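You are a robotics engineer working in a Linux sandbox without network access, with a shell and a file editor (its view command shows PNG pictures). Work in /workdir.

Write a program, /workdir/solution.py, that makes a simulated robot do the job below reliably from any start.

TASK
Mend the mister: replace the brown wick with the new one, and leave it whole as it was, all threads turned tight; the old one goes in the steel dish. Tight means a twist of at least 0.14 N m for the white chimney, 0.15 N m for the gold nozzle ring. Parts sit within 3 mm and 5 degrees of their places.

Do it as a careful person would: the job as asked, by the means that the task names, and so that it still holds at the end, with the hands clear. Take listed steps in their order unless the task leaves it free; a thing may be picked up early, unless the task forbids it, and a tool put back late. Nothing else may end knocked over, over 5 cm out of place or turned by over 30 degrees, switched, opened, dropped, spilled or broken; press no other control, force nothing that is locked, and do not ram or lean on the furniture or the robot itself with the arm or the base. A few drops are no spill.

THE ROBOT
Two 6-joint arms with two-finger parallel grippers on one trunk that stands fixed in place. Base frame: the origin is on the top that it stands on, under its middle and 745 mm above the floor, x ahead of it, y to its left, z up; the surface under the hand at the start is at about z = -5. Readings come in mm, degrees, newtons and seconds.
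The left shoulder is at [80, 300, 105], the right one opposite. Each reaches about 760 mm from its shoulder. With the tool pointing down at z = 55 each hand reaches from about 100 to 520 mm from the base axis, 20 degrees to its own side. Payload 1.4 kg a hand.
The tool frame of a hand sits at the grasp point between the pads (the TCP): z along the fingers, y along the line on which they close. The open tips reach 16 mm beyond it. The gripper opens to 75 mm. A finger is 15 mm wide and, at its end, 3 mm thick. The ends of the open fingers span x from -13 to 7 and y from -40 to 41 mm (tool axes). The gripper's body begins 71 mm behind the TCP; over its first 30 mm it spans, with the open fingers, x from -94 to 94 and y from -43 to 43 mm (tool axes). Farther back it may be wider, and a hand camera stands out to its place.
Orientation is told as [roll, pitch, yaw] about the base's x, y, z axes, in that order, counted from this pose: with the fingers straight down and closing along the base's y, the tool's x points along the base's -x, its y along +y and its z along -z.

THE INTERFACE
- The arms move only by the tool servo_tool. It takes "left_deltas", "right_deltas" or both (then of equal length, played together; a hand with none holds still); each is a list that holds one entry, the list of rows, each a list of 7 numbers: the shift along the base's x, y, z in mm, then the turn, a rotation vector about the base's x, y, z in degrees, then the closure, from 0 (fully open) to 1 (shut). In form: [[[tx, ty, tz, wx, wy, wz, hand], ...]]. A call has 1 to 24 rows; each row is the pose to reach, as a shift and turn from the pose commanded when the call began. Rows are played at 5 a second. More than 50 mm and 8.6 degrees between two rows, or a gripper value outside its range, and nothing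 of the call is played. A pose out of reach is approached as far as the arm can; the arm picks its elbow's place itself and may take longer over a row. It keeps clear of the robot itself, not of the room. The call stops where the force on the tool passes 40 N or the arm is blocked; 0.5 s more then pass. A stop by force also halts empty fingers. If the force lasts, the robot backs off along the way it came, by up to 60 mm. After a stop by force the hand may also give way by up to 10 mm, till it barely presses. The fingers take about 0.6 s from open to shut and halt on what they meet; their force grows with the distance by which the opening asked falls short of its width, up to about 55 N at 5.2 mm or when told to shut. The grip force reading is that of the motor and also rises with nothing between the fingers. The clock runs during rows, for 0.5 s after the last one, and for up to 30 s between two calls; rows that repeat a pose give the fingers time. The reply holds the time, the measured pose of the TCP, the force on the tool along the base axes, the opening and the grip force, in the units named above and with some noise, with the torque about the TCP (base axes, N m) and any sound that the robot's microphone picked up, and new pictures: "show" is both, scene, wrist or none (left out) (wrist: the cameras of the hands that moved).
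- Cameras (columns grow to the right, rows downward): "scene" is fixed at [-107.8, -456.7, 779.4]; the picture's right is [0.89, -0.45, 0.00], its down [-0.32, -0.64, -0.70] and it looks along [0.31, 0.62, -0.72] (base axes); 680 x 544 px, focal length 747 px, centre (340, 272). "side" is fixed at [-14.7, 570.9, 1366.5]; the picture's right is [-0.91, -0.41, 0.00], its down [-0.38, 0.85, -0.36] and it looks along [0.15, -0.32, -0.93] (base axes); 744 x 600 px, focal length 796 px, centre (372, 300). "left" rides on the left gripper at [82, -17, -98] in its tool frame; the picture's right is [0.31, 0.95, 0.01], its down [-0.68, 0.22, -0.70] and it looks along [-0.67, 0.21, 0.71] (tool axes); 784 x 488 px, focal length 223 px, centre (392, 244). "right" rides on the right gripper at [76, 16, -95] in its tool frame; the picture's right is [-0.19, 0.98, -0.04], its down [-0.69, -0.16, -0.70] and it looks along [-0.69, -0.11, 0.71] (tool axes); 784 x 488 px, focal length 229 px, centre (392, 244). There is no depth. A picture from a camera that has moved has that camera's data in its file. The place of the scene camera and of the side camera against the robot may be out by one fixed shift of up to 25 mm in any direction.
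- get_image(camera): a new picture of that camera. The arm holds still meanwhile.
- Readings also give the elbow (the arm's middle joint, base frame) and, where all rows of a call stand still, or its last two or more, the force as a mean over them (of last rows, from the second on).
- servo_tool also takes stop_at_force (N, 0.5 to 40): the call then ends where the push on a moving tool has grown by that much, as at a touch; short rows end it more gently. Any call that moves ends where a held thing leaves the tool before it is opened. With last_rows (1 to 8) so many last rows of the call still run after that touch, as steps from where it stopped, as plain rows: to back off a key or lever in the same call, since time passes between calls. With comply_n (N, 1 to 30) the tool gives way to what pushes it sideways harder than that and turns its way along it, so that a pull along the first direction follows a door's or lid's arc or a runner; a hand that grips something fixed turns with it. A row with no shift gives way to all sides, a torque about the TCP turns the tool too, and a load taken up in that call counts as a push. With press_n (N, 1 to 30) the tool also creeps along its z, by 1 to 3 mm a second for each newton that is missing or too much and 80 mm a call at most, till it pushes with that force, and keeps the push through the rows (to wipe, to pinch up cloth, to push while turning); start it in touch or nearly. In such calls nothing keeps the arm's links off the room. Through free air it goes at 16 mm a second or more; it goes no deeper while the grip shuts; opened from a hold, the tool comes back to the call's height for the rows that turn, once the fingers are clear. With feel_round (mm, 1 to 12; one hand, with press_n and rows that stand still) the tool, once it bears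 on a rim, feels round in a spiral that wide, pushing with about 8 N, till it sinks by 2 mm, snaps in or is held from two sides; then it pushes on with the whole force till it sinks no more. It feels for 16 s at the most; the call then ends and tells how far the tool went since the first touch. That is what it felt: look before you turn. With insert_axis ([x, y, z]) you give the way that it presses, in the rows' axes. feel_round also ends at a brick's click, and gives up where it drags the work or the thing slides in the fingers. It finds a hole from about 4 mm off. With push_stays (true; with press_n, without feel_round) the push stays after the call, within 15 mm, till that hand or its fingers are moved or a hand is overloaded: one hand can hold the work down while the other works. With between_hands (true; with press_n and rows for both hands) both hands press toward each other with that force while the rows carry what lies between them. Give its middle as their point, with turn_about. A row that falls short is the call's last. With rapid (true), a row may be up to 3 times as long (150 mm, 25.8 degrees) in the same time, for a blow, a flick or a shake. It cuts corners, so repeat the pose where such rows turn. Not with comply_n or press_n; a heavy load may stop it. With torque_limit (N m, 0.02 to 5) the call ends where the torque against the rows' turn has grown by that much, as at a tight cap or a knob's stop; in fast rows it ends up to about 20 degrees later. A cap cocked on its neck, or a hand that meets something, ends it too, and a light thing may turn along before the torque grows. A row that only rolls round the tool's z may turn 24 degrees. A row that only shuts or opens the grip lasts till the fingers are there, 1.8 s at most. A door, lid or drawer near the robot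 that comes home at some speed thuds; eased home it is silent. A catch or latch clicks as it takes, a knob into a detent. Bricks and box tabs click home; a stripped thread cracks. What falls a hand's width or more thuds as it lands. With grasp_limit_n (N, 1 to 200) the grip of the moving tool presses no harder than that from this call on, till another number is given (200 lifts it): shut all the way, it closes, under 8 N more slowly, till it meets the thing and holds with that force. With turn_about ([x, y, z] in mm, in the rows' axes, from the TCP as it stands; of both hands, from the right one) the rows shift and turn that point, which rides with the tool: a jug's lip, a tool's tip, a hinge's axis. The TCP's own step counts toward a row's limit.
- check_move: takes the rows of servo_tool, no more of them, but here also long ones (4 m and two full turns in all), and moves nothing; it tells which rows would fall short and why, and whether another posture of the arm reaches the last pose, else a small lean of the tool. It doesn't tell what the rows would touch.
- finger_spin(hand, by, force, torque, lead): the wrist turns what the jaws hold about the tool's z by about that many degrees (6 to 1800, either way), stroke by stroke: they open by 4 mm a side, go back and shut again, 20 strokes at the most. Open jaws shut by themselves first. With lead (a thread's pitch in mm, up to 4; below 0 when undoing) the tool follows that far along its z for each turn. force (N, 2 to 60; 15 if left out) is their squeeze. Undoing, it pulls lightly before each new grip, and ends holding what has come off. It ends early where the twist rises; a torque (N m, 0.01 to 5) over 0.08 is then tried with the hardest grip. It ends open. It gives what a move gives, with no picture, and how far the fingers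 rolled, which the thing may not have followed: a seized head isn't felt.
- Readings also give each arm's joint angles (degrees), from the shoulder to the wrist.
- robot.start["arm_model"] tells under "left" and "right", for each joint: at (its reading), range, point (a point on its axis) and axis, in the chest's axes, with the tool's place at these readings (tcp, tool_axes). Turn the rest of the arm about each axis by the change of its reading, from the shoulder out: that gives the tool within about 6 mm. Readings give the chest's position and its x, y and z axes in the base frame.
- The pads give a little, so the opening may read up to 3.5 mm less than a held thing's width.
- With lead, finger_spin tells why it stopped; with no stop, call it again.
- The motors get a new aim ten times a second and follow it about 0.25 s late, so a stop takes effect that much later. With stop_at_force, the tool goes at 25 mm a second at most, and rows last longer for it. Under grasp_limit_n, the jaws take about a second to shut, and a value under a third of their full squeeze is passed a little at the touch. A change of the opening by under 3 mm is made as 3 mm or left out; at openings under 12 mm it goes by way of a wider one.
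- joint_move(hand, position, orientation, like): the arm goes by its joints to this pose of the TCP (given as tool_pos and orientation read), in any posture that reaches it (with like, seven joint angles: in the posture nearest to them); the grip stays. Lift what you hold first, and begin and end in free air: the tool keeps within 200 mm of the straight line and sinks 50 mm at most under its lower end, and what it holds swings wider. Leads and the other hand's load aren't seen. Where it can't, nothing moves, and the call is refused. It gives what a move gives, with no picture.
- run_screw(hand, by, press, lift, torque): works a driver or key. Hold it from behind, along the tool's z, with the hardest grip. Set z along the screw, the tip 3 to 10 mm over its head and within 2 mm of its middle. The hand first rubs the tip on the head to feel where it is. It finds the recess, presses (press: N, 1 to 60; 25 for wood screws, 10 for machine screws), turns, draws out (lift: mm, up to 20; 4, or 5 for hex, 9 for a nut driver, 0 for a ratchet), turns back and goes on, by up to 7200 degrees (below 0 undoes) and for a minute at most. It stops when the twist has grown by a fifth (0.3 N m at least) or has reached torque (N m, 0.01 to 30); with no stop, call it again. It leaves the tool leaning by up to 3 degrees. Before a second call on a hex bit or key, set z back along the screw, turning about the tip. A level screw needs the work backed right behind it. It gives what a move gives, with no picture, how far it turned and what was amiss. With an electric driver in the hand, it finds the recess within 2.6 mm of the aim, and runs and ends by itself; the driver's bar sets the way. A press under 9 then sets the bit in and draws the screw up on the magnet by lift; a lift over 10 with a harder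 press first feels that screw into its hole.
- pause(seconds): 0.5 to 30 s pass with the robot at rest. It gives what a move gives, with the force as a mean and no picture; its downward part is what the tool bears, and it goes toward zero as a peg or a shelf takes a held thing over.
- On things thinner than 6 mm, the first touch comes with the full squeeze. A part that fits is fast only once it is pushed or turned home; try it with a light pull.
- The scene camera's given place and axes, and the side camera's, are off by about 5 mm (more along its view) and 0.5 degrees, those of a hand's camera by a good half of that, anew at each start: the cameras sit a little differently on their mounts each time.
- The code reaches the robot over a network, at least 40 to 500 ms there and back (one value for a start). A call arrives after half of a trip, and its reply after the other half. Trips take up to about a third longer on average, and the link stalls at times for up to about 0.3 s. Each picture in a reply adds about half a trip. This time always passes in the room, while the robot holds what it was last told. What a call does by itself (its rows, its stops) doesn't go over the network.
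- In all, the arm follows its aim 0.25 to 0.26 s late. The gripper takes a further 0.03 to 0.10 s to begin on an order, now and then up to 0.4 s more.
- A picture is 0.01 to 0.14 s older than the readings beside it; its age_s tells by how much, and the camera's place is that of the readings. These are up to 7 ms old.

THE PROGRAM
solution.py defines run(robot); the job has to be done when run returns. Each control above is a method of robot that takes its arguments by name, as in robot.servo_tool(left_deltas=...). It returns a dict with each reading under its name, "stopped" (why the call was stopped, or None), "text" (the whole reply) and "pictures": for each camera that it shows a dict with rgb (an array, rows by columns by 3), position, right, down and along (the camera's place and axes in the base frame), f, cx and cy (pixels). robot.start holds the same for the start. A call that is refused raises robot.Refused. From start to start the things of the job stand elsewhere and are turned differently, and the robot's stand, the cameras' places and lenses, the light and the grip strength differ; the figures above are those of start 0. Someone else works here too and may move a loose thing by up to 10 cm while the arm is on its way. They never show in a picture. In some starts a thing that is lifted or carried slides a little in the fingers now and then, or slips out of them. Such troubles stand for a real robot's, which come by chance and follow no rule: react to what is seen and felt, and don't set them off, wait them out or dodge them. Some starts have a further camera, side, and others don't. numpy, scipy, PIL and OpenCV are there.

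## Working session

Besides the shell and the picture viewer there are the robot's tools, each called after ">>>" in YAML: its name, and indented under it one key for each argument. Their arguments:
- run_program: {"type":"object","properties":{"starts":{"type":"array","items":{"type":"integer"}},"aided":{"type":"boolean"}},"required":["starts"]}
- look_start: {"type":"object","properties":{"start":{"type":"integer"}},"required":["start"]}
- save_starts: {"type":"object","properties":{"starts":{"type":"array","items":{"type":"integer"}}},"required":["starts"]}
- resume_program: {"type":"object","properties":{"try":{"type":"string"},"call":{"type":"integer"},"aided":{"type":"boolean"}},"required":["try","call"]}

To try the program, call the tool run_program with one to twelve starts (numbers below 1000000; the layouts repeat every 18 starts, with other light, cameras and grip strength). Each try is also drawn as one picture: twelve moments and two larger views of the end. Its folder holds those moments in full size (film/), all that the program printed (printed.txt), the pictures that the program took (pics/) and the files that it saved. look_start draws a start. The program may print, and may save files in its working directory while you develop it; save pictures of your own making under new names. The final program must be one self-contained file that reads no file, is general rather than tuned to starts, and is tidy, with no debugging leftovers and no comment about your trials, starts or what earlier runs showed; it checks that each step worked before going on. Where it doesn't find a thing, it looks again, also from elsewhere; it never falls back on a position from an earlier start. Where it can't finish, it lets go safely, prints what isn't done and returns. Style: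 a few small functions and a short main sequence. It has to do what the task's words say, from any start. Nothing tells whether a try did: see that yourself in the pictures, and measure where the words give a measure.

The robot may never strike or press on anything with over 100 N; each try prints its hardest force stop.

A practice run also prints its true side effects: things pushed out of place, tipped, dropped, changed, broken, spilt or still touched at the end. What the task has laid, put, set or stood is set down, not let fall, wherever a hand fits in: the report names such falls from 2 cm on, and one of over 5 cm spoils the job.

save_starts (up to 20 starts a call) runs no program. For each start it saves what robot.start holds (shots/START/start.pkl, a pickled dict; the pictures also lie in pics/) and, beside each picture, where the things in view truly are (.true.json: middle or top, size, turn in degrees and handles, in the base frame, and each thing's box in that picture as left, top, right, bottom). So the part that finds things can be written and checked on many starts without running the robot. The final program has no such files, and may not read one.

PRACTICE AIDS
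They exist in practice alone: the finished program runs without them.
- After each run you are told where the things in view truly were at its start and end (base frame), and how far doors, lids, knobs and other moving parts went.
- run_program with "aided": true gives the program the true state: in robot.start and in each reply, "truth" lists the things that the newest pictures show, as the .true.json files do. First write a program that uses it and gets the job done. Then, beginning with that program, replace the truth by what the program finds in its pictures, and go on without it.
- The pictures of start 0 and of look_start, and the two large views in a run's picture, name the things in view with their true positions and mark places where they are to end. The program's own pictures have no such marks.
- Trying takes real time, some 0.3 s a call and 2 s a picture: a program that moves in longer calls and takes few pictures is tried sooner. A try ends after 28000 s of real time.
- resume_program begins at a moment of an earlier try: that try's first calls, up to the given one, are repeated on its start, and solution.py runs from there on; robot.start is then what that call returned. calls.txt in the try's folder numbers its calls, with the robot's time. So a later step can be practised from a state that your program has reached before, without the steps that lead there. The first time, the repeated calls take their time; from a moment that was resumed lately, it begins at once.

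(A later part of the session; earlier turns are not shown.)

```bash
cd /workdir && cat src/g_job.py | tail -n +420; cat src/b_shapes.py
```

```text
def find_dropped(hand):
    """Find a part that slipped: back in its seat, or loose."""
    things, lost, shape, used = hand.room.things, hand.load, hand.held.shapes[0], []
    let_go(hand)
    for _ in range(2 if length((things["mister"].origin - lost.middle)[:2]) < 70 + shape.radius else 0):
        bare, things["mister"] = things["mister"], things["mister"].plus(shape)
        view = hand.look_at(bare.top, 60, 190, used, ["mister"])
        fit_thing(view, hand, "mister", 30)
        if sits(view, things["mister"], 4 + 1.3 * GRIPS[shape].proud):
            return
        things["mister"] = bare
        fit_thing(view, hand, "mister", 30)
    if shape is WICK and length((things["stand"].origin - lost.middle)[:2]) < 30:
        things["stand"] = things["stand"].plus(WICK)
        find_again(hand, "stand")
    else:
        find_loose(hand, shape, lost.middle)


def wick_in_dish(hand):
    room, used = hand.room, []
    for _ in range(3):
        view = hand.look_at(room.dish.centre, 70, 200, used)
        if any(room.dish.beyond(spot) < -5 for _, spot in warm_spots(view, room.table + 10, 9)):
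            return True
    return False


def hand_for(hand, *places):
    """The hand to work at some places: this one, unless the other reaches them much better."""
    def strain(h):
        flat = np.multiply(places, [1, 1, 0])
        behind_trunk = np.maximum(85 - rod_distance(0 * UP, h.arm.base, flat), 0)
        return max(length(flat - h.arm.base) + 5 * behind_trunk) + 400 * h.balked

    if strain(hand) < max(strain(hand.other) + 60, 520):
        return hand
    hand.rise()
    return call_in(hand.other)


def call_in(hand):
    """Raise the second hand and bring its frame into line with the first's."""
    things = hand.room.things
    if hand.home is None:
        hand.rise()
        known = things["mister"]
        if not calibrate(hand, (25, 25, 6, 0.004)):
            raise Failed(f"the {hand.side} hand does not see the mister")
        if length(known.origin - things["mister"].origin) < 35:
            hand.arm.shift, things["mister"] = known.origin - things["mister"].origin, known
            hand.correct(hand.offset)
    return hand


@contextmanager
def working(hand, *places):
    """Lends the hand that suits the places. What it cannot deliver is set down, what slips is found again."""
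    worker = hand_for(hand, *places)
    try:
        try:
            yield worker
            hand.balked = hand.other.balked = 0
        except NoWay:
            if worker.held:
                set_down(worker)
            else:
                worker.balked += 1
    except Slipped:
        find_dropped(worker)
    if worker is not hand:
        worker.rise()


# ---------------------------------------------------------------- the job

def take_off(hand, shape):
    """Take the mister's top part off and stand it on the table."""
    things = hand.room.things
    for _ in range(6):
        name = shape.name if shape.name in things else "mister"
        with working(hand, things[name].middle) as worker:
            if name == "mister" and GRIPS[shape].press:
                unscrew(worker)
            else:
                take(worker, name)
            set_down(worker)
        if shape.name in things and things["mister"].local(things[shape.name].middle)[0] > TANK.radius + shape.radius + 6:
            return
    raise Failed(f"the {shape.name} could not be taken off")


def discard_wick(hand):
    room = hand.room
    for _ in range(6):
        name = OLD_WICK.name if OLD_WICK.name in room.things else "mister"
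        with working(hand, room.things[name].middle, room.dish.centre) as worker:
            take(worker, name)
            lay_in_dish(worker)
            if not wick_in_dish(worker):
                find_loose(worker, OLD_WICK, room.dish.centre)
        if OLD_WICK.name in room.things and room.dish.beyond(room.things[OLD_WICK.name].middle) < 0:
            del room.things[OLD_WICK.name]
        if OLD_WICK.name not in room.things and OLD_WICK not in room.things["mister"].shapes:
            return
    raise Failed("the old wick did not get into the dish")


def put_back(hand, shape):
    """Put a part on the mister, screw it down if it has a thread, and see that it sits."""
    things, threaded = hand.room.things, GRIPS[shape].press > 0
    for _ in range(8):
        if shape not in things["mister"].shapes:
            name = shape.name if shape.name in things else "stand"
            with working(hand, things[name].middle, things["mister"].origin) as worker:
                take(worker, name, True)
                put_on(worker)
                if not threaded or worker is not hand:
                    let_go(worker, things["mister"])
        if shape in things["mister"].shapes:
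            if (not threaded or screw_down(hand)) and seen_in_place(hand):
                return
            take_off(hand, shape)
    raise Failed(f"the {shape.name} does not sit")


def give_up(hands):
    """Set down what is held and lift the hands clear, as far as that is possible."""
    for hand in hands:
        if hand.held:
            with suppress(Exception):
                set_down(hand)
        if hand.home is not None:
            with suppress(Exception):
                let_go(hand)
                hand.rise()


def run(robot):
    room = Room()
    left, right = hands = [Hand(robot, side, room) for side in ("left", "right")]
    left.other, right.other = right, left
    try:
        hand = explore(robot, hands)
        for shape in (RING, COVER, CHIMNEY, HEAD):
            take_off(hand, shape)
        discard_wick(hand)
        for shape in (WICK, HEAD, CHIMNEY, COVER, RING):
            put_back(hand, shape)
        hand.rise()
    except Exception as trouble:
        print(f"The mister is not mended: {trouble}.")
        give_up(hands)
# ---------------------------------------------------------------- shapes

@dataclass(frozen=True)
class Shape:
    """A turned part at scale 1: (radius, height) along its outside, then inward over its top.

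    Heights are those in the assembled mister, so assembled parts share one origin.
    """
    name: str
    profile: tuple
    rims: tuple  # the corners of the profile that show as lines
    tint: tuple = (0, 0)  # its brightness and warmth against the table's, as logarithms
    rests: tuple = (0,)  # the leans at which it can rest on the bare table

    @property
    def foot(self):
        return self.profile[0][1]

    @property
    def top(self):
        return self.profile[-1][1]

    @property
    def radius(self):
        return max(r for r, _ in self.profile)

    @cached_property
    def drums(self):
        """Radii and top heights of a few cylinders that fill the shape."""
        return np.array(self.profile[:-4:1 + len(self.profile) // 9] + self.profile[-4:]).T

    @cached_property
    def samples(self):
        """Points (radius, height, angle) round the rims, and (radius, height, slope) up the flanks."""
        corners = np.array(self.profile, float)
        rims = [grid([r], [z], np.arange(0.5, n) * 2 * np.pi / n)
                for r, z in corners[list(self.rims)] for n in [int(5 * r) + 12]]
        flanks = []
        for a, b in zip(corners, corners[1:]):
            n = int(b[1] - a[1]) + 1
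            if b[1] > a[1] and (n > 2 or len(corners) > 20):
                along = a + (b - a) * np.arange(0.5, n)[:, None] / n
                flanks.append(np.c_[along, np.full(n, (b[0] - a[0]) / (b[1] - a[1]))])
        return np.vstack(rims), np.vstack(flanks)


def smooth(*corners):
    r, z = np.transpose(corners)
    fine = np.linspace(z[0], z[-1], 240)
    return tuple(zip(PchipInterpolator(z, r)(fine), fine))


TANK = Shape("tank", ((49, 0), (52.5, 3.4), (52.5, 44), (46.2, 44), (46.2, 48.6), (13.8, 48.6), (13.8, 60.5), (7, 60.5)),
             (1, 2, 3, 4, 5, 6, 7))
WICK = Shape("new wick", ((3.6, 11.3), (4.6, 12.5), (4.6, 75.8), (3.6, 77)), (0, 3), (0, 0), (0, 90))
OLD_WICK = replace(WICK, name="old wick", tint=(-0.45, 0.55))
HEAD = Shape("mist head", ((12.4, 60.7), (12.4, 82.2), (11, 83.6), (8.4, 83.6)), (0, 1, 3), (-0.95, 0), (0, 90, 180))
CHIMNEY = Shape("chimney", ((18.9, 48.8), (18.9, 84.4), (8.5, 90.3), (8.5, 124.5), (6.3, 126.4), (3.6, 126.4)),
                (0, 1, 2, 3, 5), (0, 0), (0, 90, 105))
DOME = smooth((52.3, 43.8), (51.8, 56), (50.1, 66), (45.7, 76), (39.4, 85), (30, 93), (21.5, 99.5), (16.3, 102.8))
COVER = Shape("cover", DOME + ((16.3, 116.8), (9, 116.8)), (0, -3, -2, -1), (-0.35, 0.55))
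RING = Shape("nozzle ring", ((14.4, 116.8), (14.4, 130), (9, 130)), (0, 1, 2), (-0.5, 0.7), (0, 90))
STACK = (TANK, OLD_WICK, HEAD, CHIMNEY, COVER, RING)
STAND = Shape("stand", ((85, 3), (85, 11.3), (45, 11.3), (45, 34)), ())  # the room that the stand takes up round its wick

# Outline of an open finger in the tool frame, y counted from its pad.
FINGER = np.array([[-31.8, -0.15, -20], [-5.7, -0.15, 14.9], [6.2, -0.15, 14.4], [6.2, 2.3, 14.4],
                   [6.8, 6.7, -13], [6.8, 16.5, -36]])


@dataclass
class Body:
    """One or more coaxial shapes at a pose."""
    shapes: tuple
    origin: np.ndarray
    axis: np.ndarray
    scale: float

    def at(self, height):
        return self.origin + self.axis * self.scale * height

    @property
    def middle(self):
        return self.at((self.shapes[0].foot + self.shapes[-1].top) / 2)

    @property
    def foot(self):
        return self.at(self.shapes[0].foot)

    @property
    def top(self):
        return self.at(max(shape.top for shape in self.shapes))

    @property
    def lowest(self):
        r, z = np.transpose(self.shapes[0].profile)
        return self.origin[2] + self.scale * min(z * self.axis[2] - r * length(self.axis[:2]))

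    @property
    def part(self):
        """The topmost shape alone."""
        return replace(self, shapes=self.shapes[-1:])

    @property
    def rest(self):
        return replace(self, shapes=self.shapes[:-1])

    def plus(self, shape):
        return replace(self, shapes=self.shapes + (shape,))

    def shifted(self, shift, by=(0, 0, 0)):
        """The same body shifted, and turned about its middle."""
        return self.moved(rot(by), self.middle + shift - rot(by) @ self.middle)

    def placed(self, height, point, axis=None):
        """The same body with the given height of its axis at the given point."""
        axis = self.axis if axis is None else axis
        return replace(self, origin=point - axis * self.scale * height, axis=axis)

    def pointed(self, axis):
        return replace(self, origin=self.middle - axis * length(self.middle - self.origin), axis=axis)

    def moved(self, turn, shift):
        return replace(self, origin=turn @ self.origin + shift, axis=turn @ self.axis)

    def local(self, points):
        """Radius and height of points, at scale 1."""
        d = (points - self.origin) / self.scale
        z = d @ self.axis
        return np.sqrt(np.maximum((d * d).sum(-1) - z * z, 0)), z

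    def holds(self, points, margin=-0.3):
        r, z = self.local(points)
        inside = np.zeros(z.shape, bool)
        for shape in self.shapes:
            rs, zs = np.array(shape.profile).T
            inside |= r < np.interp(z, zs + 1e-4 * np.arange(len(zs)), rs, left=-99, right=-99) + margin
        return inside

    def balls(self):
        """Balls (x, y, z, radius) that about fill the body."""
        balls = []
        for shape in self.shapes:
            r = min(shape.radius, (shape.top - shape.foot) / 2, 18.8)
            ring = [heading(a) * (shape.radius - r) for a in range(0, 360, 45)] if shape.radius > r + 2 else [0 * UP]
            for z in np.linspace(shape.foot + r, shape.top - r, 2 + int((shape.top - shape.foot) / 30)):
                balls += [[*(self.at(z) + self.scale * swing(UP, self.axis) @ out), self.scale * r] for out in ring]
        return np.array(balls)

    def outline(self, eye):
        """Points on the rims and flanks as seen from eye, with their tangents."""
        (far,), (high,) = self.local(eye[None])
        u = unit(eye - self.at(high) + 1e-6)
        v = np.cross(self.axis, u)
        rows = []
        for rims, flanks in (shape.samples for shape in self.shapes if shape.rims):
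            r, z, slope = flanks.T
            cos = (r + slope * (high - z)) / max(far, 1e-6)
            rows += [rims] + [np.c_[r, z, side * np.arccos(np.clip(cos, -1, 1))][np.abs(cos) < 1] for side in (1, -1)]
        r, z, t = np.vstack(rows).T[:, :, None]
        points = self.origin + self.scale * (r * (np.cos(t) * u + np.sin(t) * v) + z * self.axis)
        bare = ~self.holds(points + unit(eye - points), -1)
        return points[bare], (np.cos(t) * v - np.sin(t) * u)[bare]
```

```bash
cd /workdir && cat src/c_vision.py
```

```text
# ---------------------------------------------------------------- pictures and outline fitting

CELL = 3.0
FOUND = 0.55  # the share of an outline that has to show


class View:
    """A picture with its camera. Pixels marked in `hidden` are left out of every fit."""

    def __init__(self, picture):
        self.rgb = np.asarray(picture["rgb"], np.float32)
        self.eye = np.array(picture["position"], float)
        self.axes = np.array([picture[k] for k in ("right", "down", "along")], float)
        self.f, self.centre = picture["f"], np.array([picture["cx"], picture["cy"]]) - 0.5
        self.tone = cv2.GaussianBlur(np.log(self.rgb + 25), (0, 0), 0.6)
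        self.hidden = np.zeros(self.rgb.shape[:2], np.uint8)
        self.maps = {}

    def project(self, points):
        d = (points - self.eye) @ self.axes.T
        return self.centre + self.f * d[..., :2] / np.maximum(d[..., 2:], 1e-3)

    def ground(self, uv, z):
        """Where the rays through pixels meet the level z."""
        uv = (np.asarray(uv, float) - self.centre) / self.f
        ray = uv @ self.axes[:2] + self.axes[2]
        return self.eye + ray * (z - self.eye[2]) / np.minimum(ray[..., 2:], -1e-3)

    def normals(self, points, tangents):
        t = unit(self.project(points + 0.05 * tangents) - self.project(points))
        return np.stack([t[..., 1], -t[..., 0]], -1)

    def read(self, image, uv):
        """Nearest pixel values, and whether each pixel is in sight."""
        h, w = self.hidden.shape
        u, v = np.moveaxis(np.clip(uv + 0.5, 0, [w - 1, h - 1]).astype(np.int32), -1, 0)
        return image[v, u], (u > 2) & (u < w - 3) & (v > 2) & (v < h - 3) & (self.hidden[v, u] == 0)

    def hide(self, points, grow=2):
        """Mark the convex hull of points as hidden."""
        points = points[(points - self.eye) @ self.axes[2] > 5]
        if len(points) > 2:
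            hull = cv2.convexHull(np.clip(self.project(points), -9000, 9000).round().astype(np.int32))
            cv2.fillConvexPoly(self.hidden, hull, 1)
            cv2.polylines(self.hidden, [hull], True, 1, 2 * grow + 1)

    def hide_balls(self, balls):
        for *centre, radius in balls:
            self.hide(centre + radius * unit(grid(*[(-1, 0, 1)] * 3)))

    def overhead(self, z):
        """The picture laid flat on level z, as seen from far above, CELL mm to a pixel."""
        top = View({"rgb": np.zeros((500, 500, 3)), "position": [150, 0, z + 1e5], "right": [1, 0, 0],
                    "down": [0, -1, 0], "along": -UP, "f": 1e5 / CELL, "cx": 250, "cy": 250})
        uv = self.project(top.ground(grid(np.arange(500), np.arange(500))[:, ::-1], z)).reshape(500, 500, 2)
        soft = cv2.GaussianBlur(self.tone, (0, 0), 0.7)
        top.tone = cv2.remap(soft, np.float32(np.clip(uv, -9, 9000)), None, cv2.INTER_LINEAR, borderMode=cv2.BORDER_REPLICATE)
        top.hidden = np.uint8(~self.read(self.hidden, uv)[1])
        return top

    @cached_property
    def colours(self):
        """Darkness and warmth, blurred."""
        tone = cv2.GaussianBlur(self.tone, (0, 0), 5)
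        return np.dstack([-tone.mean(2), 1.5 * (tone[..., 0] - tone[..., 2])])

    def off_colour(self, body):
        """How far the colour of a part, against that of the table round it, is from what it should be (1: too far)."""
        shape = body.shapes[-1]
        heights = np.linspace(shape.foot, shape.top, 14)[2:-1]
        radii = 0.8 * body.scale * np.interp(heights, *np.transpose(shape.profile)[::-1])
        out = unit(np.cross(np.cross(body.axis, self.eye - body.middle), body.axis))
        table = body.middle * [1, 1, 0] + heading(np.arange(0, 1080, 10)) * np.linspace(70, 130, 108)[:, None]
        tones = [self.read(self.tone, self.project(points)) for points in (body.at(heights[:, None]) + np.outer(radii, out), table)]
        if min(seen.sum() for _, seen in tones) < 3:
            return 0.0
        tint = np.subtract(*(np.median(tone[seen], 0) for tone, seen in tones))
        return length(([tint.mean(), tint[0] - tint[2]] - np.array(shape.tint)) / [0.6, 0.22 + 0.25 * shape.tint[1]])

    def edge_map(self, blur):
        """Edge strength (0 to 1) along the doubled angle of the gradient."""
        if blur not in self.maps:
            gx, gy = (cv2.Sobel(self.tone, cv2.CV_32F, *d, scale=1 / 8) for d in ((1, 0), (0, 1)))
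            xx, yy, xy = (gx * gx).sum(2), (gy * gy).sum(2), (gx * gy).sum(2)
            floor = 4 * np.median((xx + yy)[self.hidden == 0][::7].tolist() + [0]) + 0.03 ** 2
            field = np.dstack([xx - yy, 2 * xy]) / (xx + yy + floor)[..., None]
            self.maps[blur] = cv2.GaussianBlur(field, (0, 0), blur)
        return self.maps[blur]

    def match(self, uv, normals, blur):
        """Mean agreement of the picture's edges with sets of outline pixels (last axis but one)."""
        field, seen = self.read(self.edge_map(blur), uv)
        nx, ny = normals[..., 0], normals[..., 1]
        agree = field[..., 0] * (nx * nx - ny * ny) + field[..., 1] * 2 * nx * ny
        return (agree * seen).sum(-1) / np.maximum(seen.sum(-1), 0.6 * seen.shape[-1])

    def snap(self, uv, normals, reach, brighter=False):
        """Distance along each normal to the best edge within reach, and its strength."""
        t = np.arange(-reach - 1, reach + 1.01, 0.5)
        line = uv[:, None] + t[:, None] * normals[:, None]
        beside = (normals[:, ::-1] * [-1, 1])[:, None]
        values = sum(cv2.remap(self.tone, (line + k * beside).astype(np.float32), None, cv2.INTER_CUBIC,
                               borderMode=cv2.BORDER_REPLICATE) for k in (-1, 0, 1)) / 3
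        slope = values[:, 2:] - values[:, :-2]
        g = np.maximum(slope.mean(2), 0) * 1.7 if brighter else np.linalg.norm(slope, axis=2)
        peak = (g[:, 1:-1] >= g[:, :-2]) & (g[:, 1:-1] > g[:, 2:])
        k = (peak * np.sqrt(g[:, 1:-1]) * np.exp(-0.5 * (t[2:-2] / reach) ** 2)).argmax(1)
        i = np.arange(len(uv))
        a, b, c = g[i, k], g[i, k + 1], g[i, k + 2]
        return t[k + 2] + 0.25 * np.clip((a - c) / np.minimum(a - 2 * b + c, -1e-9), -1, 1), b * peak[i, k]

    def outline(self, body, others=(), gap=2.5):
        """Outline points, about gap pixels apart, that neither the body nor the others hide, with normals."""
        points, tangents = body.outline(self.eye)
        keep = np.unique(np.floor(self.project(points) / gap) @ [1, 1e5], return_index=True)[1]
        points, tangents = points[keep], tangents[keep]
        ray = points[:, None] + np.geomspace(1.5, 120, 26)[:, None] * unit(self.eye - points)[:, None]
        free = ~body.holds(ray).any(1)
        for other in others:
            free &= ~other.holds(ray, 1.0).any(1)
        return points[free], self.normals(points[free], tangents[free])

    def pull(self, points, normals, reach, brighter=False):
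        """Per outline point in sight: pixels to its edge, weight, and pixels per mm of shift."""
        uv = self.project(points)
        seen = self.read(self.hidden, uv)[1]
        if seen.sum() < 8:
            return np.zeros((0, 3)), np.zeros(0), np.zeros(0), np.zeros((0, 3))
        points, normals, uv = points[seen], normals[seen], uv[seen]
        miss, strength = self.snap(uv, normals, reach, brighter)
        slope = np.stack([((self.project(points + 0.1 * e) - uv) * normals).sum(1) for e in np.eye(3)], 1)
        return points, miss, np.clip((strength - 0.015) / 0.08, 0, 1), 10 * slope


def robust_step(jacobian, miss, weight, reach, prior, offset):
    """One step of reweighted least squares; `prior` rows pull `offset` towards zero."""
    step = np.zeros(jacobian.shape[1])
    for _ in range(4):
        w = weight / (1 + ((miss - jacobian @ step) / (0.15 + 0.25 * reach)) ** 2) ** 2
        info = jacobian.T * w @ jacobian + prior.T @ prior
        step = np.linalg.solve(info, jacobian.T * w @ miss - prior.T @ offset)
    return step


def refine(view, body, guess, slack, lean, others):
    """Fit a body to a picture's edges; slack (mm, per axis) and lean tie it to the guess.

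    Returns the share of its outline that was found, less the strain on that tie, and the body.
    """
    prior = np.zeros((6, 6))
    prior[:3, :3], prior[3:, 3:] = slack, np.eye(3) / np.radians(lean)
    for reach in (3, 2.5, 2, 1.5, 1.5):
        points, miss, weight, slope = view.pull(*view.outline(body, others), reach)
        if len(points) == 0:
            return 0.0, guess
        offset = prior @ np.r_[body.middle - guess.middle, np.cross(guess.axis, body.axis)]
        step = robust_step(np.c_[slope, np.cross(points - body.middle, slope)], miss, weight, reach, prior, offset)
        body = body.shifted(step[:3], np.degrees(step[3:]))
    found = (np.abs(miss) < 0.9) * np.minimum(2 * weight, 1)
    return found.sum() / max(len(found), 30) - 0.004 * offset @ offset, body


def slide(view, body, shifts, others):
    """The shift at which a body's outline matches a picture's edges best: (score, shifted body)."""
    points, normals = view.outline(body, others, 4)
    if len(points) < 9:
        return 0.0, body
    score = view.match(view.project(points + shifts[:, None]), normals, 2) * len(points) / (len(points) + 12)
    best = body.shifted(shifts[score.argmax()])
    return score.max() - (TANK not in body.shapes and view.off_colour(best) > 1), best


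def likeliest(found, n):
    return [body for score, body in sorted(found, key=lambda f: -f[0])[:n] if score > 0]


def sweep(view, body, radius, others):
    """The likeliest places for a body within radius of where it is, on its own level."""
    step = max(2.0, 2 * np.linalg.norm(body.middle - view.eye) / view.f)
    n = int(radius / (13 * step) + 0.5)
    return likeliest([slide(view, body.shifted(patch), square(6) * step, others) for patch in square(n) * 13 * step], 3)


def locate(view, guess, slack=(6, 6, 4), lean=2.0, others=(), axes=np.eye(3), radius=0):
    """Find a body near a guess, or up to radius beside it: (share of the outline found, body)."""
    tie = axes.T / np.array(slack, float)[:, None]
    fits = [(0.0, guess)]
    for start in sweep(view, guess, radius, others) if radius else [guess]:
        points, normals = view.outline(start, others, 3.5)
        if len(points) < 8:
            continue
        ray, depth = unit(start.middle - view.eye), np.linalg.norm(start.middle - view.eye)
        across = swing(view.axes[2], ray) @ view.axes[:2].T * 1.5 * depth / view.f
        n = min(int(2 * max(slack) / np.linalg.norm(across[:, 0])) + 1, 9)
        shifts = grid(*[np.arange(-n, n + 1)] * 2) @ across.T
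        moves = view.project(start.middle + shifts) - view.project(start.middle)
        leans = grid(*[np.linspace(-1.5, 1.5, 1 + 2 * int(lean / 2)) * lean * (lean >= 2)] * 2) @ swing(UP, start.axis)[:, :2].T
        tries = []
        for by in leans:
            for along in np.arange(-2, 3) * min(slack):
                uv = view.project((points - start.middle) @ rot(by).T + start.middle + along * ray)
                score = view.match(uv + moves[:, None], normals, 1.2)
                score -= 0.004 * (((shifts + along * ray) @ tie.T) ** 2).sum(1) + 0.004 * by @ by / lean ** 2
                tries.append((score.max(), start.shifted(shifts[score.argmax()] + along * ray, by)))
        fits += [refine(view, body, start, tie, lean, others) for _, body in sorted(tries, key=lambda t: -t[0])[:5]]
    return max(fits, key=lambda f: f[0])


def finger_outline(width):
    points, tangents = [], []
    for side in (1, -1):
        corners = (FINGER + [0, width / 2, 0]) * [1, side, 1]
        for a, b, n in zip(corners, corners[1:], (12, 4, 2, 10, 10)):
            points.append(a + (b - a) * np.linspace(0, 1, n + 2)[1:-1, None])
            tangents.append(np.tile(side * unit(b - a), (n, 1)))
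    return np.vstack(points), np.vstack(tangents)


def mount_error(view, tool, turn, width):
    """How far a hand camera sits from its given place (tool axes), from its open fingers."""
    points, tangents = finger_outline(width)
    points, tangents = points @ turn.T + tool, tangents @ turn.T
    normals = view.normals(points, tangents)
    shifts = grid(*[np.arange(-9, 9.1, 1.5)] * 3)
    uv = view.project(points + shifts[:, None])
    grey = view.tone.mean(2)
    contrast = view.read(grey, uv + 2 * normals)[0] - view.read(grey, uv - 2 * normals)[0]
    shift = shifts[np.minimum(contrast, 0.4).mean(1).argmax()]
    for reach in (4, 3, 2, 1.5):
        _, miss, weight, slope = view.pull(points + shift, normals, reach, brighter=True)
        shift = shift + robust_step(slope, miss, weight, reach, np.eye(3) / 8, shift / 8)
    return -shift @ turn


def hide_hand(view, tool, turn, width):
    back = [[-27, 6.7, -13], [-27, 0, -13], [6.8, 0, -13]]
    tip = np.vstack([FINGER[1:5], [[-5.7, 2.3, 14.9]], back])
    root = np.vstack([FINGER[4:5], back, grid([-70, 8], [0, 30], [-56])])
    for piece in (tip, root):
        for side in (1, -1):
            view.hide((piece + [0, width / 2, 0]) * [1, side, 1] @ turn.T + tool)
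    view.hide(grid([-90, -5], [-48, 48], [-62, -130]) @ turn.T + tool)
```

```bash
cd /workdir && cat src/f_find.py
```

```text
# ---------------------------------------------------------------- finding things on the table

# The leaflet's larger drawings: place on its face (across, up), radius, darkness, warmth.
DRAWINGS = np.array([[-149, 195, 42, 1, -1], [-50, 175, 30, 0.35, -0.3], [51, 177, 30, 0.35, -0.3],
                     [152, 172, 26, 0.35, -0.3], [-157, 32, 24, 0.35, -0.3], [-154, 80, 26, 0.8, 1.5],
                     [-55, 52, 22, 0.3, 0.5], [47, 84, 38, 0.8, 1.5], [47, 32, 30, 1, -1], [149, 68, 45, 0.8, 1.5]])


def leaflet_scores(view, places, yaw):
    """How well the print shows in a picture with the leaflet at each place."""
    spots = grid(np.linspace(-190, 190, 13), np.linspace(18, 265, 9))
    ink = np.clip((DRAWINGS[:, 2] - cdist(spots, DRAWINGS[:, :2])) / 24 + 0.5, 0, 1) @ DRAWINGS[:, 3:]
    turn = rot(UP * yaw)
    face = np.c_[spots[:, 0], 0.45 * spots[:, 1] - 96, 0.89 * spots[:, 1]] @ turn.T
    facing = unit(view.eye - places - face.mean(0)) @ turn @ [0, -0.89, 0.45] > 0.15
    colour, seen = view.read(view.colours, view.project(places[facing, None] + face))
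    weight = seen[..., None] / np.maximum(seen.sum(1), 1)[:, None, None]
    a, b = (x - (x * weight).sum(1, keepdims=True) for x in (colour, ink))
    ab, aa, bb = ((x * y * weight).sum((1, 2)) for x, y in ((a, b), (a, a), (b, b)))
    scores = np.zeros(len(places))
    scores[facing] = ab / np.sqrt((aa + 0.02) * (bb + 0.05)) * np.sqrt(seen.mean(1))
    return scores


def find_leaflet(views, table, near=None):
    """The leaflet's foot centre and yaw, with a score from 0 up."""
    def best(places, yaws):
        places = np.c_[places, np.full(len(places), table)]
        scores = np.array([np.linalg.norm([np.maximum(leaflet_scores(v, places, yaw), 0) ** 1.5 for v in views], axis=0)
                           for yaw in yaws])
        i, j = np.unravel_index(scores.argmax(), scores.shape)
        return scores[i, j] ** (2 / 3), places[j], yaws[i]

    place, yaw = near or best(grid(np.arange(-500, 800, 24), np.arange(-700, 700, 24)), np.arange(0, 360, 10))[1:]
    return best(place[:2] + grid(*[np.arange(-48, 49, 6)] * 2), yaw + np.arange(-12, 13, 3))


def warm_spots(view, z, radius):
    """Places on level z that are warmer in colour than their surroundings, the clearest first."""
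    top = view.overhead(z)
    warmth, seen = top.tone[..., 0] - top.tone[..., 2], np.float32(top.hidden == 0)
    far = np.linalg.norm(grid(*[np.arange(-40, 41) * CELL] * 2), axis=1).reshape(81, 81) / radius
    means = []
    for zone in (far < 0.8, (far > 1.5) & (far < 2)):
        total, share = (cv2.filter2D(x, -1, np.float32(zone / zone.sum())) for x in (warmth * seen, seen))
        means.append((total / np.maximum(share, 0.01), share))
    score = (means[0][0] - means[1][0]) * np.minimum(1.5 * means[0][1], 1) * (means[1][1] > 0.2)
    v, u = np.nonzero((score == cv2.dilate(score, np.ones((25, 25)))) & (score > 0.12))
    return sorted(zip(score[v, u], top.ground(np.c_[u, v], z)), key=lambda spot: -spot[0])


def edgy_spots(view, z):
    """Places on level z where edges crowd, each with its score."""
    top = view.overhead(z)
    score = cv2.GaussianBlur(length(top.edge_map(0.8)) * (top.hidden == 0), (0, 0), 3.5)
    v, u = np.nonzero((score == cv2.dilate(score, np.ones((17, 17)))) & (score > 0.3))
    return list(zip(score[v, u], top.ground(np.c_[u, v], z)))


def find_dish(view, table, sizes=grid((138, 150, 162), (102, 117))):
    """The rounded rectangle that fits best on the level of the dish's rim: (score, dish)."""
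    top = view.overhead(table + DISH_RIM - 2)
    field = np.float32(top.edge_map(1.2) * (top.hidden == 0)[..., None])
    cells = grid(*[np.arange(-36, 37) * CELL] * 2, [0])[:, [1, 0, 2]] * [1, -1, 1]
    found = []
    for size, yaw in product(sizes, range(0, 180, 9)):
        gap = Dish(0 * UP, yaw, size).beyond(cells).reshape(73, 73) / CELL
        gy, gx = np.gradient(gap)
        rim = np.exp(-gap ** 2)
        kernel = np.dstack([gx * gx - gy * gy, 2 * gx * gy]) * rim[..., None]
        score = sum(cv2.filter2D(field[..., i], -1, np.float32(kernel[..., i] / rim.sum())) for i in (0, 1))
        _, peak, _, where = cv2.minMaxLoc(score)
        agree = (cv2.getRectSubPix(field[..., 0], (73, 73), where) * kernel[..., 0]
                 + cv2.getRectSubPix(field[..., 1], (73, 73), where) * kernel[..., 1])
        side = ((bearing(cells @ rot(UP * yaw) / [*size, 1]) + 405) // 90 % 4).astype(int)
        weakest = (np.bincount(side, agree.ravel()) / np.bincount(side, rim.ravel())).min()
        found.append((0.6 * peak + 0.4 * weakest, Dish(top.ground(where, table + DISH_RIM - 2), yaw, size)))
    return max(found, key=lambda f: f[0])


def in_front(view, hand, name):
    """The bodies that may hide a thing."""
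    things = hand.room.things
    return [body for key, body in things.items() if key != name and STAND not in body.shapes
            and rod_distance(body.middle, view.eye, things[name].middle) < 130] + ([hand.load] if hand.held else [])


def fit_thing(view, hand, name, radius=0, unsure_top=False):
    """Update the place of a thing from a picture, if it shows there; returns how far it moved."""
    thing = hand.room.things[name]
    guess, others = thing, in_front(view, hand, name)
    if unsure_top:
        guess, others = thing.rest, others + [thing.part.shifted(2 * UP)]
    upright = abs(thing.axis[2]) > 0.999
    slack = (5, 5, 2 if upright and name != "stand" else 5)
    share, body = locate(view, guess, slack, 1.0 if upright else 4.0, others, radius=radius)
    if share > FOUND:
        height = thing.shapes[-1].foot if upright else thing.shapes[-1].top
        hand.room.things[name] = settled(thing.placed(height, body.at(height), thing.axis if upright else body.axis))
        return length(body.at(height) - thing.at(height))


# ---------------------------------------------------------------- exploring the table

def hide_robot(view, hand, own=True):
    """Mark the robot as hidden in a picture, which is that hand's own or a fixed camera's."""
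    for each in (hand, hand.other):
        view.hide_balls(each.balls(each.q[None])[0, :8 if own and each is hand else None])
        view.hide(each.arm.base + grid([-45, 45], [-108, 108], [0, 15]))
        view.hide_balls([[*(each.arm.base + 55 * UP), 50]])
    view.hide_balls([[0, 0, 15, 62], *np.c_[np.linspace(*FIXTURES[1][:2], 20), np.full(20, 29)]])
    return view


def without_known(view, room, skip=()):
    """A copy of a picture in which the things found so far are hidden."""
    view = copy(view)
    view.hidden = view.hidden.copy()
    if room.leaflet:
        view.hide(room.leaflet[0] + LEAFLET @ room.leaflet[1].T, 8)
    for name, body in room.things.items():
        if name not in skip:
            view.hide(np.vstack([body.at(z) + (r + 4) * body.scale * heading(np.arange(0, 360, 30)) @ swing(UP, body.axis).T
                                 for shape in body.shapes for r, z in shape.drums.T]))
    return view


def look_round(hand, views, targets=None, distance=360):
    """Yields the pictures at hand, then, one by one, new ones of the targets or of the table all round."""
    yield list(views)
    used, ways = [], np.sign(-hand.arm.base[1]) * np.array([0, 70, -70, 140, -140, 35, -35, 180, 105, -105])
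    for target in hand.arm.base / 2 + [120, 0, 0] + 330 * heading(ways) if targets is None else targets:
        views.append(hide_robot(hand.look_at(target, 120, distance, used), hand))
        yield views[-1:]


def search(name, batches, propose, confirm):
    """Try the places that the pictures suggest for a thing, taking more pictures till one is confirmed."""
    spots, tried = [], []
    for batch in batches:
        spots += sum(map(propose, batch), [])
        for _ in range(2):
            spots = [spot for spot in spots if all(length(spot[1] - place) > 50 for place in tried[-4:])]
            if spots:
                scores, places = (np.array(x) for x in zip(*spots))
                tried.append(places[((cdist(places, places) < 60) @ scores ** 3 + scores ** 3).argmax()])
                if confirm(tried[-1]):
                    return
    raise Failed(f"the {name} was not found")


def mister_spots(view):
    fits = [locate(view, Body(STACK, spot * [1, 1, 0] - 5 * UP, UP, scale), (10, 10, 8), 0.7, radius=20)
            for _, spot in warm_spots(view, 75, 52)[:3] for scale in (1.03, 1.11)]
    return [(share, body.origin) for share, body in fits if share > 0.5]


def fit_offsets(hand, looks, known, doubt):
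    """Joint offsets, and the mister's place and scale, that agree best with looks at it from several postures."""
    motors = np.array([motor for motor, _ in looks])
    rays = np.array([(body.middle - hand.camera) / body.scale for _, body in looks])
    axes = np.array([body.axis for _, body in looks])

    def misfit(x):
        p, turn = hand.arm.chain(motors + x[:6])[:2]
        middles = p + np.einsum("nij,nj->ni", turn, hand.camera + x[9] * rays)
        leans = np.degrees(np.einsum("nij,nj->ni", turn, axes)[:, :2])
        middle = replace(known, origin=x[6:9], scale=x[9]).middle
        return np.r_[(middles - middle).ravel(), 1.3 * leans.ravel(), x[:6] / 2.5,
                     (x[6:] - [*known.origin, known.scale]) / doubt]

    x = least_squares(misfit, np.r_[hand.offset, known.origin, known.scale], loss="soft_l1", f_scale=2).x
    return x[:6], replace(known, origin=x[6:9], scale=x[9]), np.abs(misfit(x)[:3 * len(looks)]).max()


def calibrate(hand, doubt):
    """Learn a hand's joint offsets from looks at the mister. Returns the pictures, or None if it is not there."""
    things, looks, views, used = hand.room.things, [], [], []
    known = things["mister"]
    for attempt in range(12):
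        view = hand.look_at(things["mister"].middle, 70, 180 if looks else 280, used, ["mister"])
        slack = 12 if len(looks) < 2 else 5
        for radius in (20, 130):
            share, body = locate(view, things["mister"], (slack,) * 3, slack / 3, radius=radius)
            if share > FOUND:
                break
        else:
            if attempt > 1 and not looks:
                return None
            continue
        views.append(hide_robot(view, hand))
        looks.append((hand.motors, hand.in_tool(body)))
        offset, mister, misfit = fit_offsets(hand, looks, known, doubt)
        if misfit > 8 or length(mister.origin - known.origin) > 70:
            looks, known = looks[-1:], replace(known, origin=np.r_[body.origin[:2], known.origin[2]])
            offset, mister, misfit = fit_offsets(hand, looks, known, doubt)
        hand.correct(offset)
        things["mister"], hand.room.floor = mister, min(hand.room.floor, 100)
        if len(looks) == 6:
            return views


def place_leaflet(room, views, near=None):
    score, foot, yaw = find_leaflet(views, room.table, near)
    if score > 0.52:
        room.leaflet = foot, rot(UP * yaw)
    return score > 0.52


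def meet_mister(hand, views, place):
    room = hand.room
    room.things["mister"] = Body(STACK, np.r_[place[:2], room.table], UP, 1.07)
    room.air.add(place, 170)
    looks = calibrate(hand, (25, 25, 4, 0.06))
    if not looks:
        del room.things["mister"]
        return False
    room.table = room.things["mister"].origin[2]
    room.cover(room.things["mister"].origin, 100, 170)
    foot, axes = room.leaflet
    looks.append(hide_robot(hand.look_at(foot + axes @ [0, -30, 130], 170, 380, []), hand))
    for view in looks:
        hand.place_camera(view)
    place_leaflet(room, looks, (foot, bearing(axes[:, 0])))
    room.cover(room.leaflet[0] + LEAFLET @ room.leaflet[1].T, -10, 0)
    views += looks
    return True


def plate_spots(view, room):
    return [spot for spot in warm_spots(without_known(view, room, ["stand"]), room.table + 10, 42) if spot[0] > 0.17]


def meet_stand(hand, place):
    """The stand is confirmed by its wooden plate and by the wick on it, seen in one place from two sides."""
    room, things, used, seen = hand.room, hand.room.things, [], []
    stand = Body((STAND, WICK), place, UP, things["mister"].scale)
    things["stand"] = stand.placed(STAND.foot, np.r_[place[:2], room.table])
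    for attempt in range(6):
        view = hide_robot(hand.look_at(things["stand"].at(45), 50, 190, used, ["stand"]), hand)
        plates = [spot for _, spot in plate_spots(view, room) if length(spot - place) < 150]
        if attempt and not plates and not seen:
            break
        for plate in plates[:1]:
            things["stand"] = stand.placed(STAND.foot, np.r_[plate[:2], room.table])
            if fit_thing(view, hand, "stand", 30) is not None:
                if any(length(things["stand"].origin - old) < 9 for old in seen):
                    room.cover(plate, 60, 110)
                    return True
                seen.append(things["stand"].origin)
    del things["stand"]
    return False


def dish_spots(view, room):
    score, dish = find_dish(without_known(view, room), room.table)
    return [(score, dish.centre)] if score > 0.25 else []


def meet_dish(hand, place, view=None):
    room = hand.room
    view = without_known(hide_robot(view or hand.look_at(place, 80, 260, []), hand), room)
    if hand.held:
        view.hide_balls(hand.load.balls())
    score, dish = find_dish(view, room.table, [room.dish.size]) if room.dish else find_dish(view, room.table)
    if score > (0.4 if room.dish else 0.5) and length(dish.centre - place) < 160:
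        room.dish = dish
        room.cover(dish.centre, 90, 120)
        return True
    return False


def explore(robot, hands):
    """Find the leaflet, the mister, the stand and the dish; returns the hand nearest to the mister."""
    room, pictures = hands[0].room, robot.start["pictures"]
    views = [hide_robot(View(picture), hands[0], False) for name, picture in pictures.items() if name not in ("left", "right")]
    place = max(sum(map(mister_spots, views), [(0, hands[0].p)]), key=lambda spot: spot[0])[1]
    views += [hide_robot(hand.view(pictures[hand.side]), hand) for hand in hands]
    hand = min(hands, key=lambda hand: length(hand.arm.base - place))
    hand.rise()
    if not any(place_leaflet(room, views) for _ in look_round(hand, views)):
        raise Failed("the leaflet, which the arms have to keep clear of, was not found")
    room.floor = 165
    search("mister", look_round(hand, views), lambda view: mister_spots(without_known(view, room)),
           lambda place: meet_mister(hand, views, place))
    search("stand", look_round(hand, views), lambda view: plate_spots(view, room), lambda place: meet_stand(hand, place))
    search("dish", look_round(hand, views), lambda view: dish_spots(view, room), lambda place: meet_dish(hand, place))
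    room.floor = room.table
    return hand


# ---------------------------------------------------------------- finding things again

def resting_poses(room, shape, place):
    """The ways in which a loose part may rest at a place: flat or askew, on the table or on the mister."""
    mister = room.things["mister"]
    near = length((place - mister.origin)[:2]) < 80 + shape.radius
    for lean in shape.rests + (24, 47, 70):
        for way in range(0, 360, 360 if lean in (0, 180) else 30 if lean < (30 if shape.radius < 5 else 90) else 15):
            part = Body((shape,), place, UP, mister.scale).pointed(leaning(lean, way))
            for level in np.arange(room.table + 3, min(mister.top[2], 90) if near else room.table + 4, 24 * mister.scale):
                yield part.shifted((level - part.lowest) * UP)


def settled(part):
    """The part set to a lean at which it rests on the table, if it is near one."""
    lean = angle(UP, part.axis)
    rest = min(part.shapes[-1].rests, key=lambda rest: abs(rest - lean))
    return part.pointed(leaning(rest, bearing(part.axis))) if abs(rest - lean) < 7 else part


def wrong_way_round(view, head):
    """Whether the light disc on the mist head's top is missing there, or shows at its foot."""
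    facing = head.axis @ unit(view.eye - head.middle)
    disc = (head.top if facing > 0 else head.foot) + 5 * heading(np.arange(0, 360, 45)) @ swing(UP, head.axis).T
    tones = [view.read(view.tone, view.project(points))[0].mean(1) for points in (disc, head.balls()[0, :3] + 8 * unit(square(1)))]
    return abs(facing) > 0.25 and (np.median(tones[0]) - np.percentile(tones[1], 25) > 0.25) != (facing > 0)


def fit_loose(view, room, guess):
    """Fit a loose part near a guess: (score, part), the score 0 if it cannot be the part."""
    others = [body for body in room.things.values() if STAND not in body.shapes and length(body.middle - guess.middle) < 200]
    share, part = locate(view, guess, [4 + guess.shapes[0].radius / 10] * 3, 5, others)
    in_sight = view.read(view.hidden, view.project(view.outline(part, others)[0]))[1].sum()
    likely = (share > 0.62 and in_sight > 0.6 * len(view.outline(part)[0]) and view.off_colour(part) < 1
              and room.distance(part.middle, room.things) > -8 and not (HEAD in part.shapes and wrong_way_round(view, part)))
    return likely * (share - 0.08 * (settled(part) is part)), part


def loose_fits(view, room, shape, place, n):
    """Up to n fits of a loose part within some centimetres of a place."""
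    shifts = 2.5 * square(16)
    shifts = shifts[room.distance(np.r_[place[:2], room.table + 10] + shifts, ["mister", "stand"]) > shape.radius / 4 - 8]
    poses = resting_poses(room, shape, place) if len(shifts) else []
    guesses = likeliest([slide(view, pose, shifts, [room.things["mister"]]) for pose in poses], n)
    return [fit for fit in (fit_loose(view, room, guess) for guess in guesses) if fit[0]]


def meet_part(hand, shape, place):
    """A loose part is confirmed by its outline, seen in one pose from two sides."""
    room, used, seen = hand.room, [], []
    for attempt in range(4):
        view = hide_robot(hand.look_at(place, 45, 130 + shape.radius, used), hand)
        again = [(score + before, part) for before, old in seen for score, part in [fit_loose(view, room, old)]
                 if score + before > 1.5 and length(part.middle - old.middle) < 11 and angle(part.axis, old.axis) < 12]
        if again:
            room.things[shape.name] = settled(likeliest(again, 1)[0])
            return True
        seen += loose_fits(view, room, shape, place, 8)
        if seen:
            place = likeliest(seen, 1)[0].middle
        elif attempt:
            break
    return False


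def find_loose(hand, shape, place):
    """Search for a part round a place: on the table, and on what stands there."""
    room, place = hand.room, np.r_[place[:2], hand.room.table]
    targets = place + np.vstack([0 * UP, 0 * UP, 170 * heading(np.arange(0, 720, 144)), 0 * UP])

    def propose(view):
        spots = edgy_spots(without_known(view, room, ["stand"]), room.table + 8)
        spots += [(0.6, room.things["mister"].origin + 55 * heading(way)) for way in (45, 135, 225, 315)]
        spots = [(score * np.exp(-length(spot - place) / 400), spot) for score, spot in spots if room.top.depth(spot) > -80]
        return [(score, part.middle) for spot in likeliest(spots, 9) for score, part in loose_fits(view, room, shape, spot, 3)]

    room.floor = room.table + shape.top - shape.foot + 10
    try:
        search(shape.name, look_round(hand, [], targets, 270), propose, lambda spot: meet_part(hand, shape, spot))
    finally:
        room.floor = room.table


def find_again(hand, name):
    """Find a thing that may have been moved, looking from several sides if need be."""
    things, used = hand.room.things, []
    thing = things[name]
    if name == "stand":
        if meet_stand(hand, thing.origin):
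            return
        things[name] = thing.rest
    else:
        for distance in (200, 260, 300, 260, 330)[:5 if name == "mister" else 2]:
            view = hand.look_at(thing.middle, 60, distance, used, [name])
            if any(fit_thing(view, hand, name, radius) is not None for radius in (20, 130)):
                return
        if name == "mister":
            raise Failed("the mister is not to be seen")
        del things[name]
    find_loose(hand, thing.shapes[-1], thing.middle)
```

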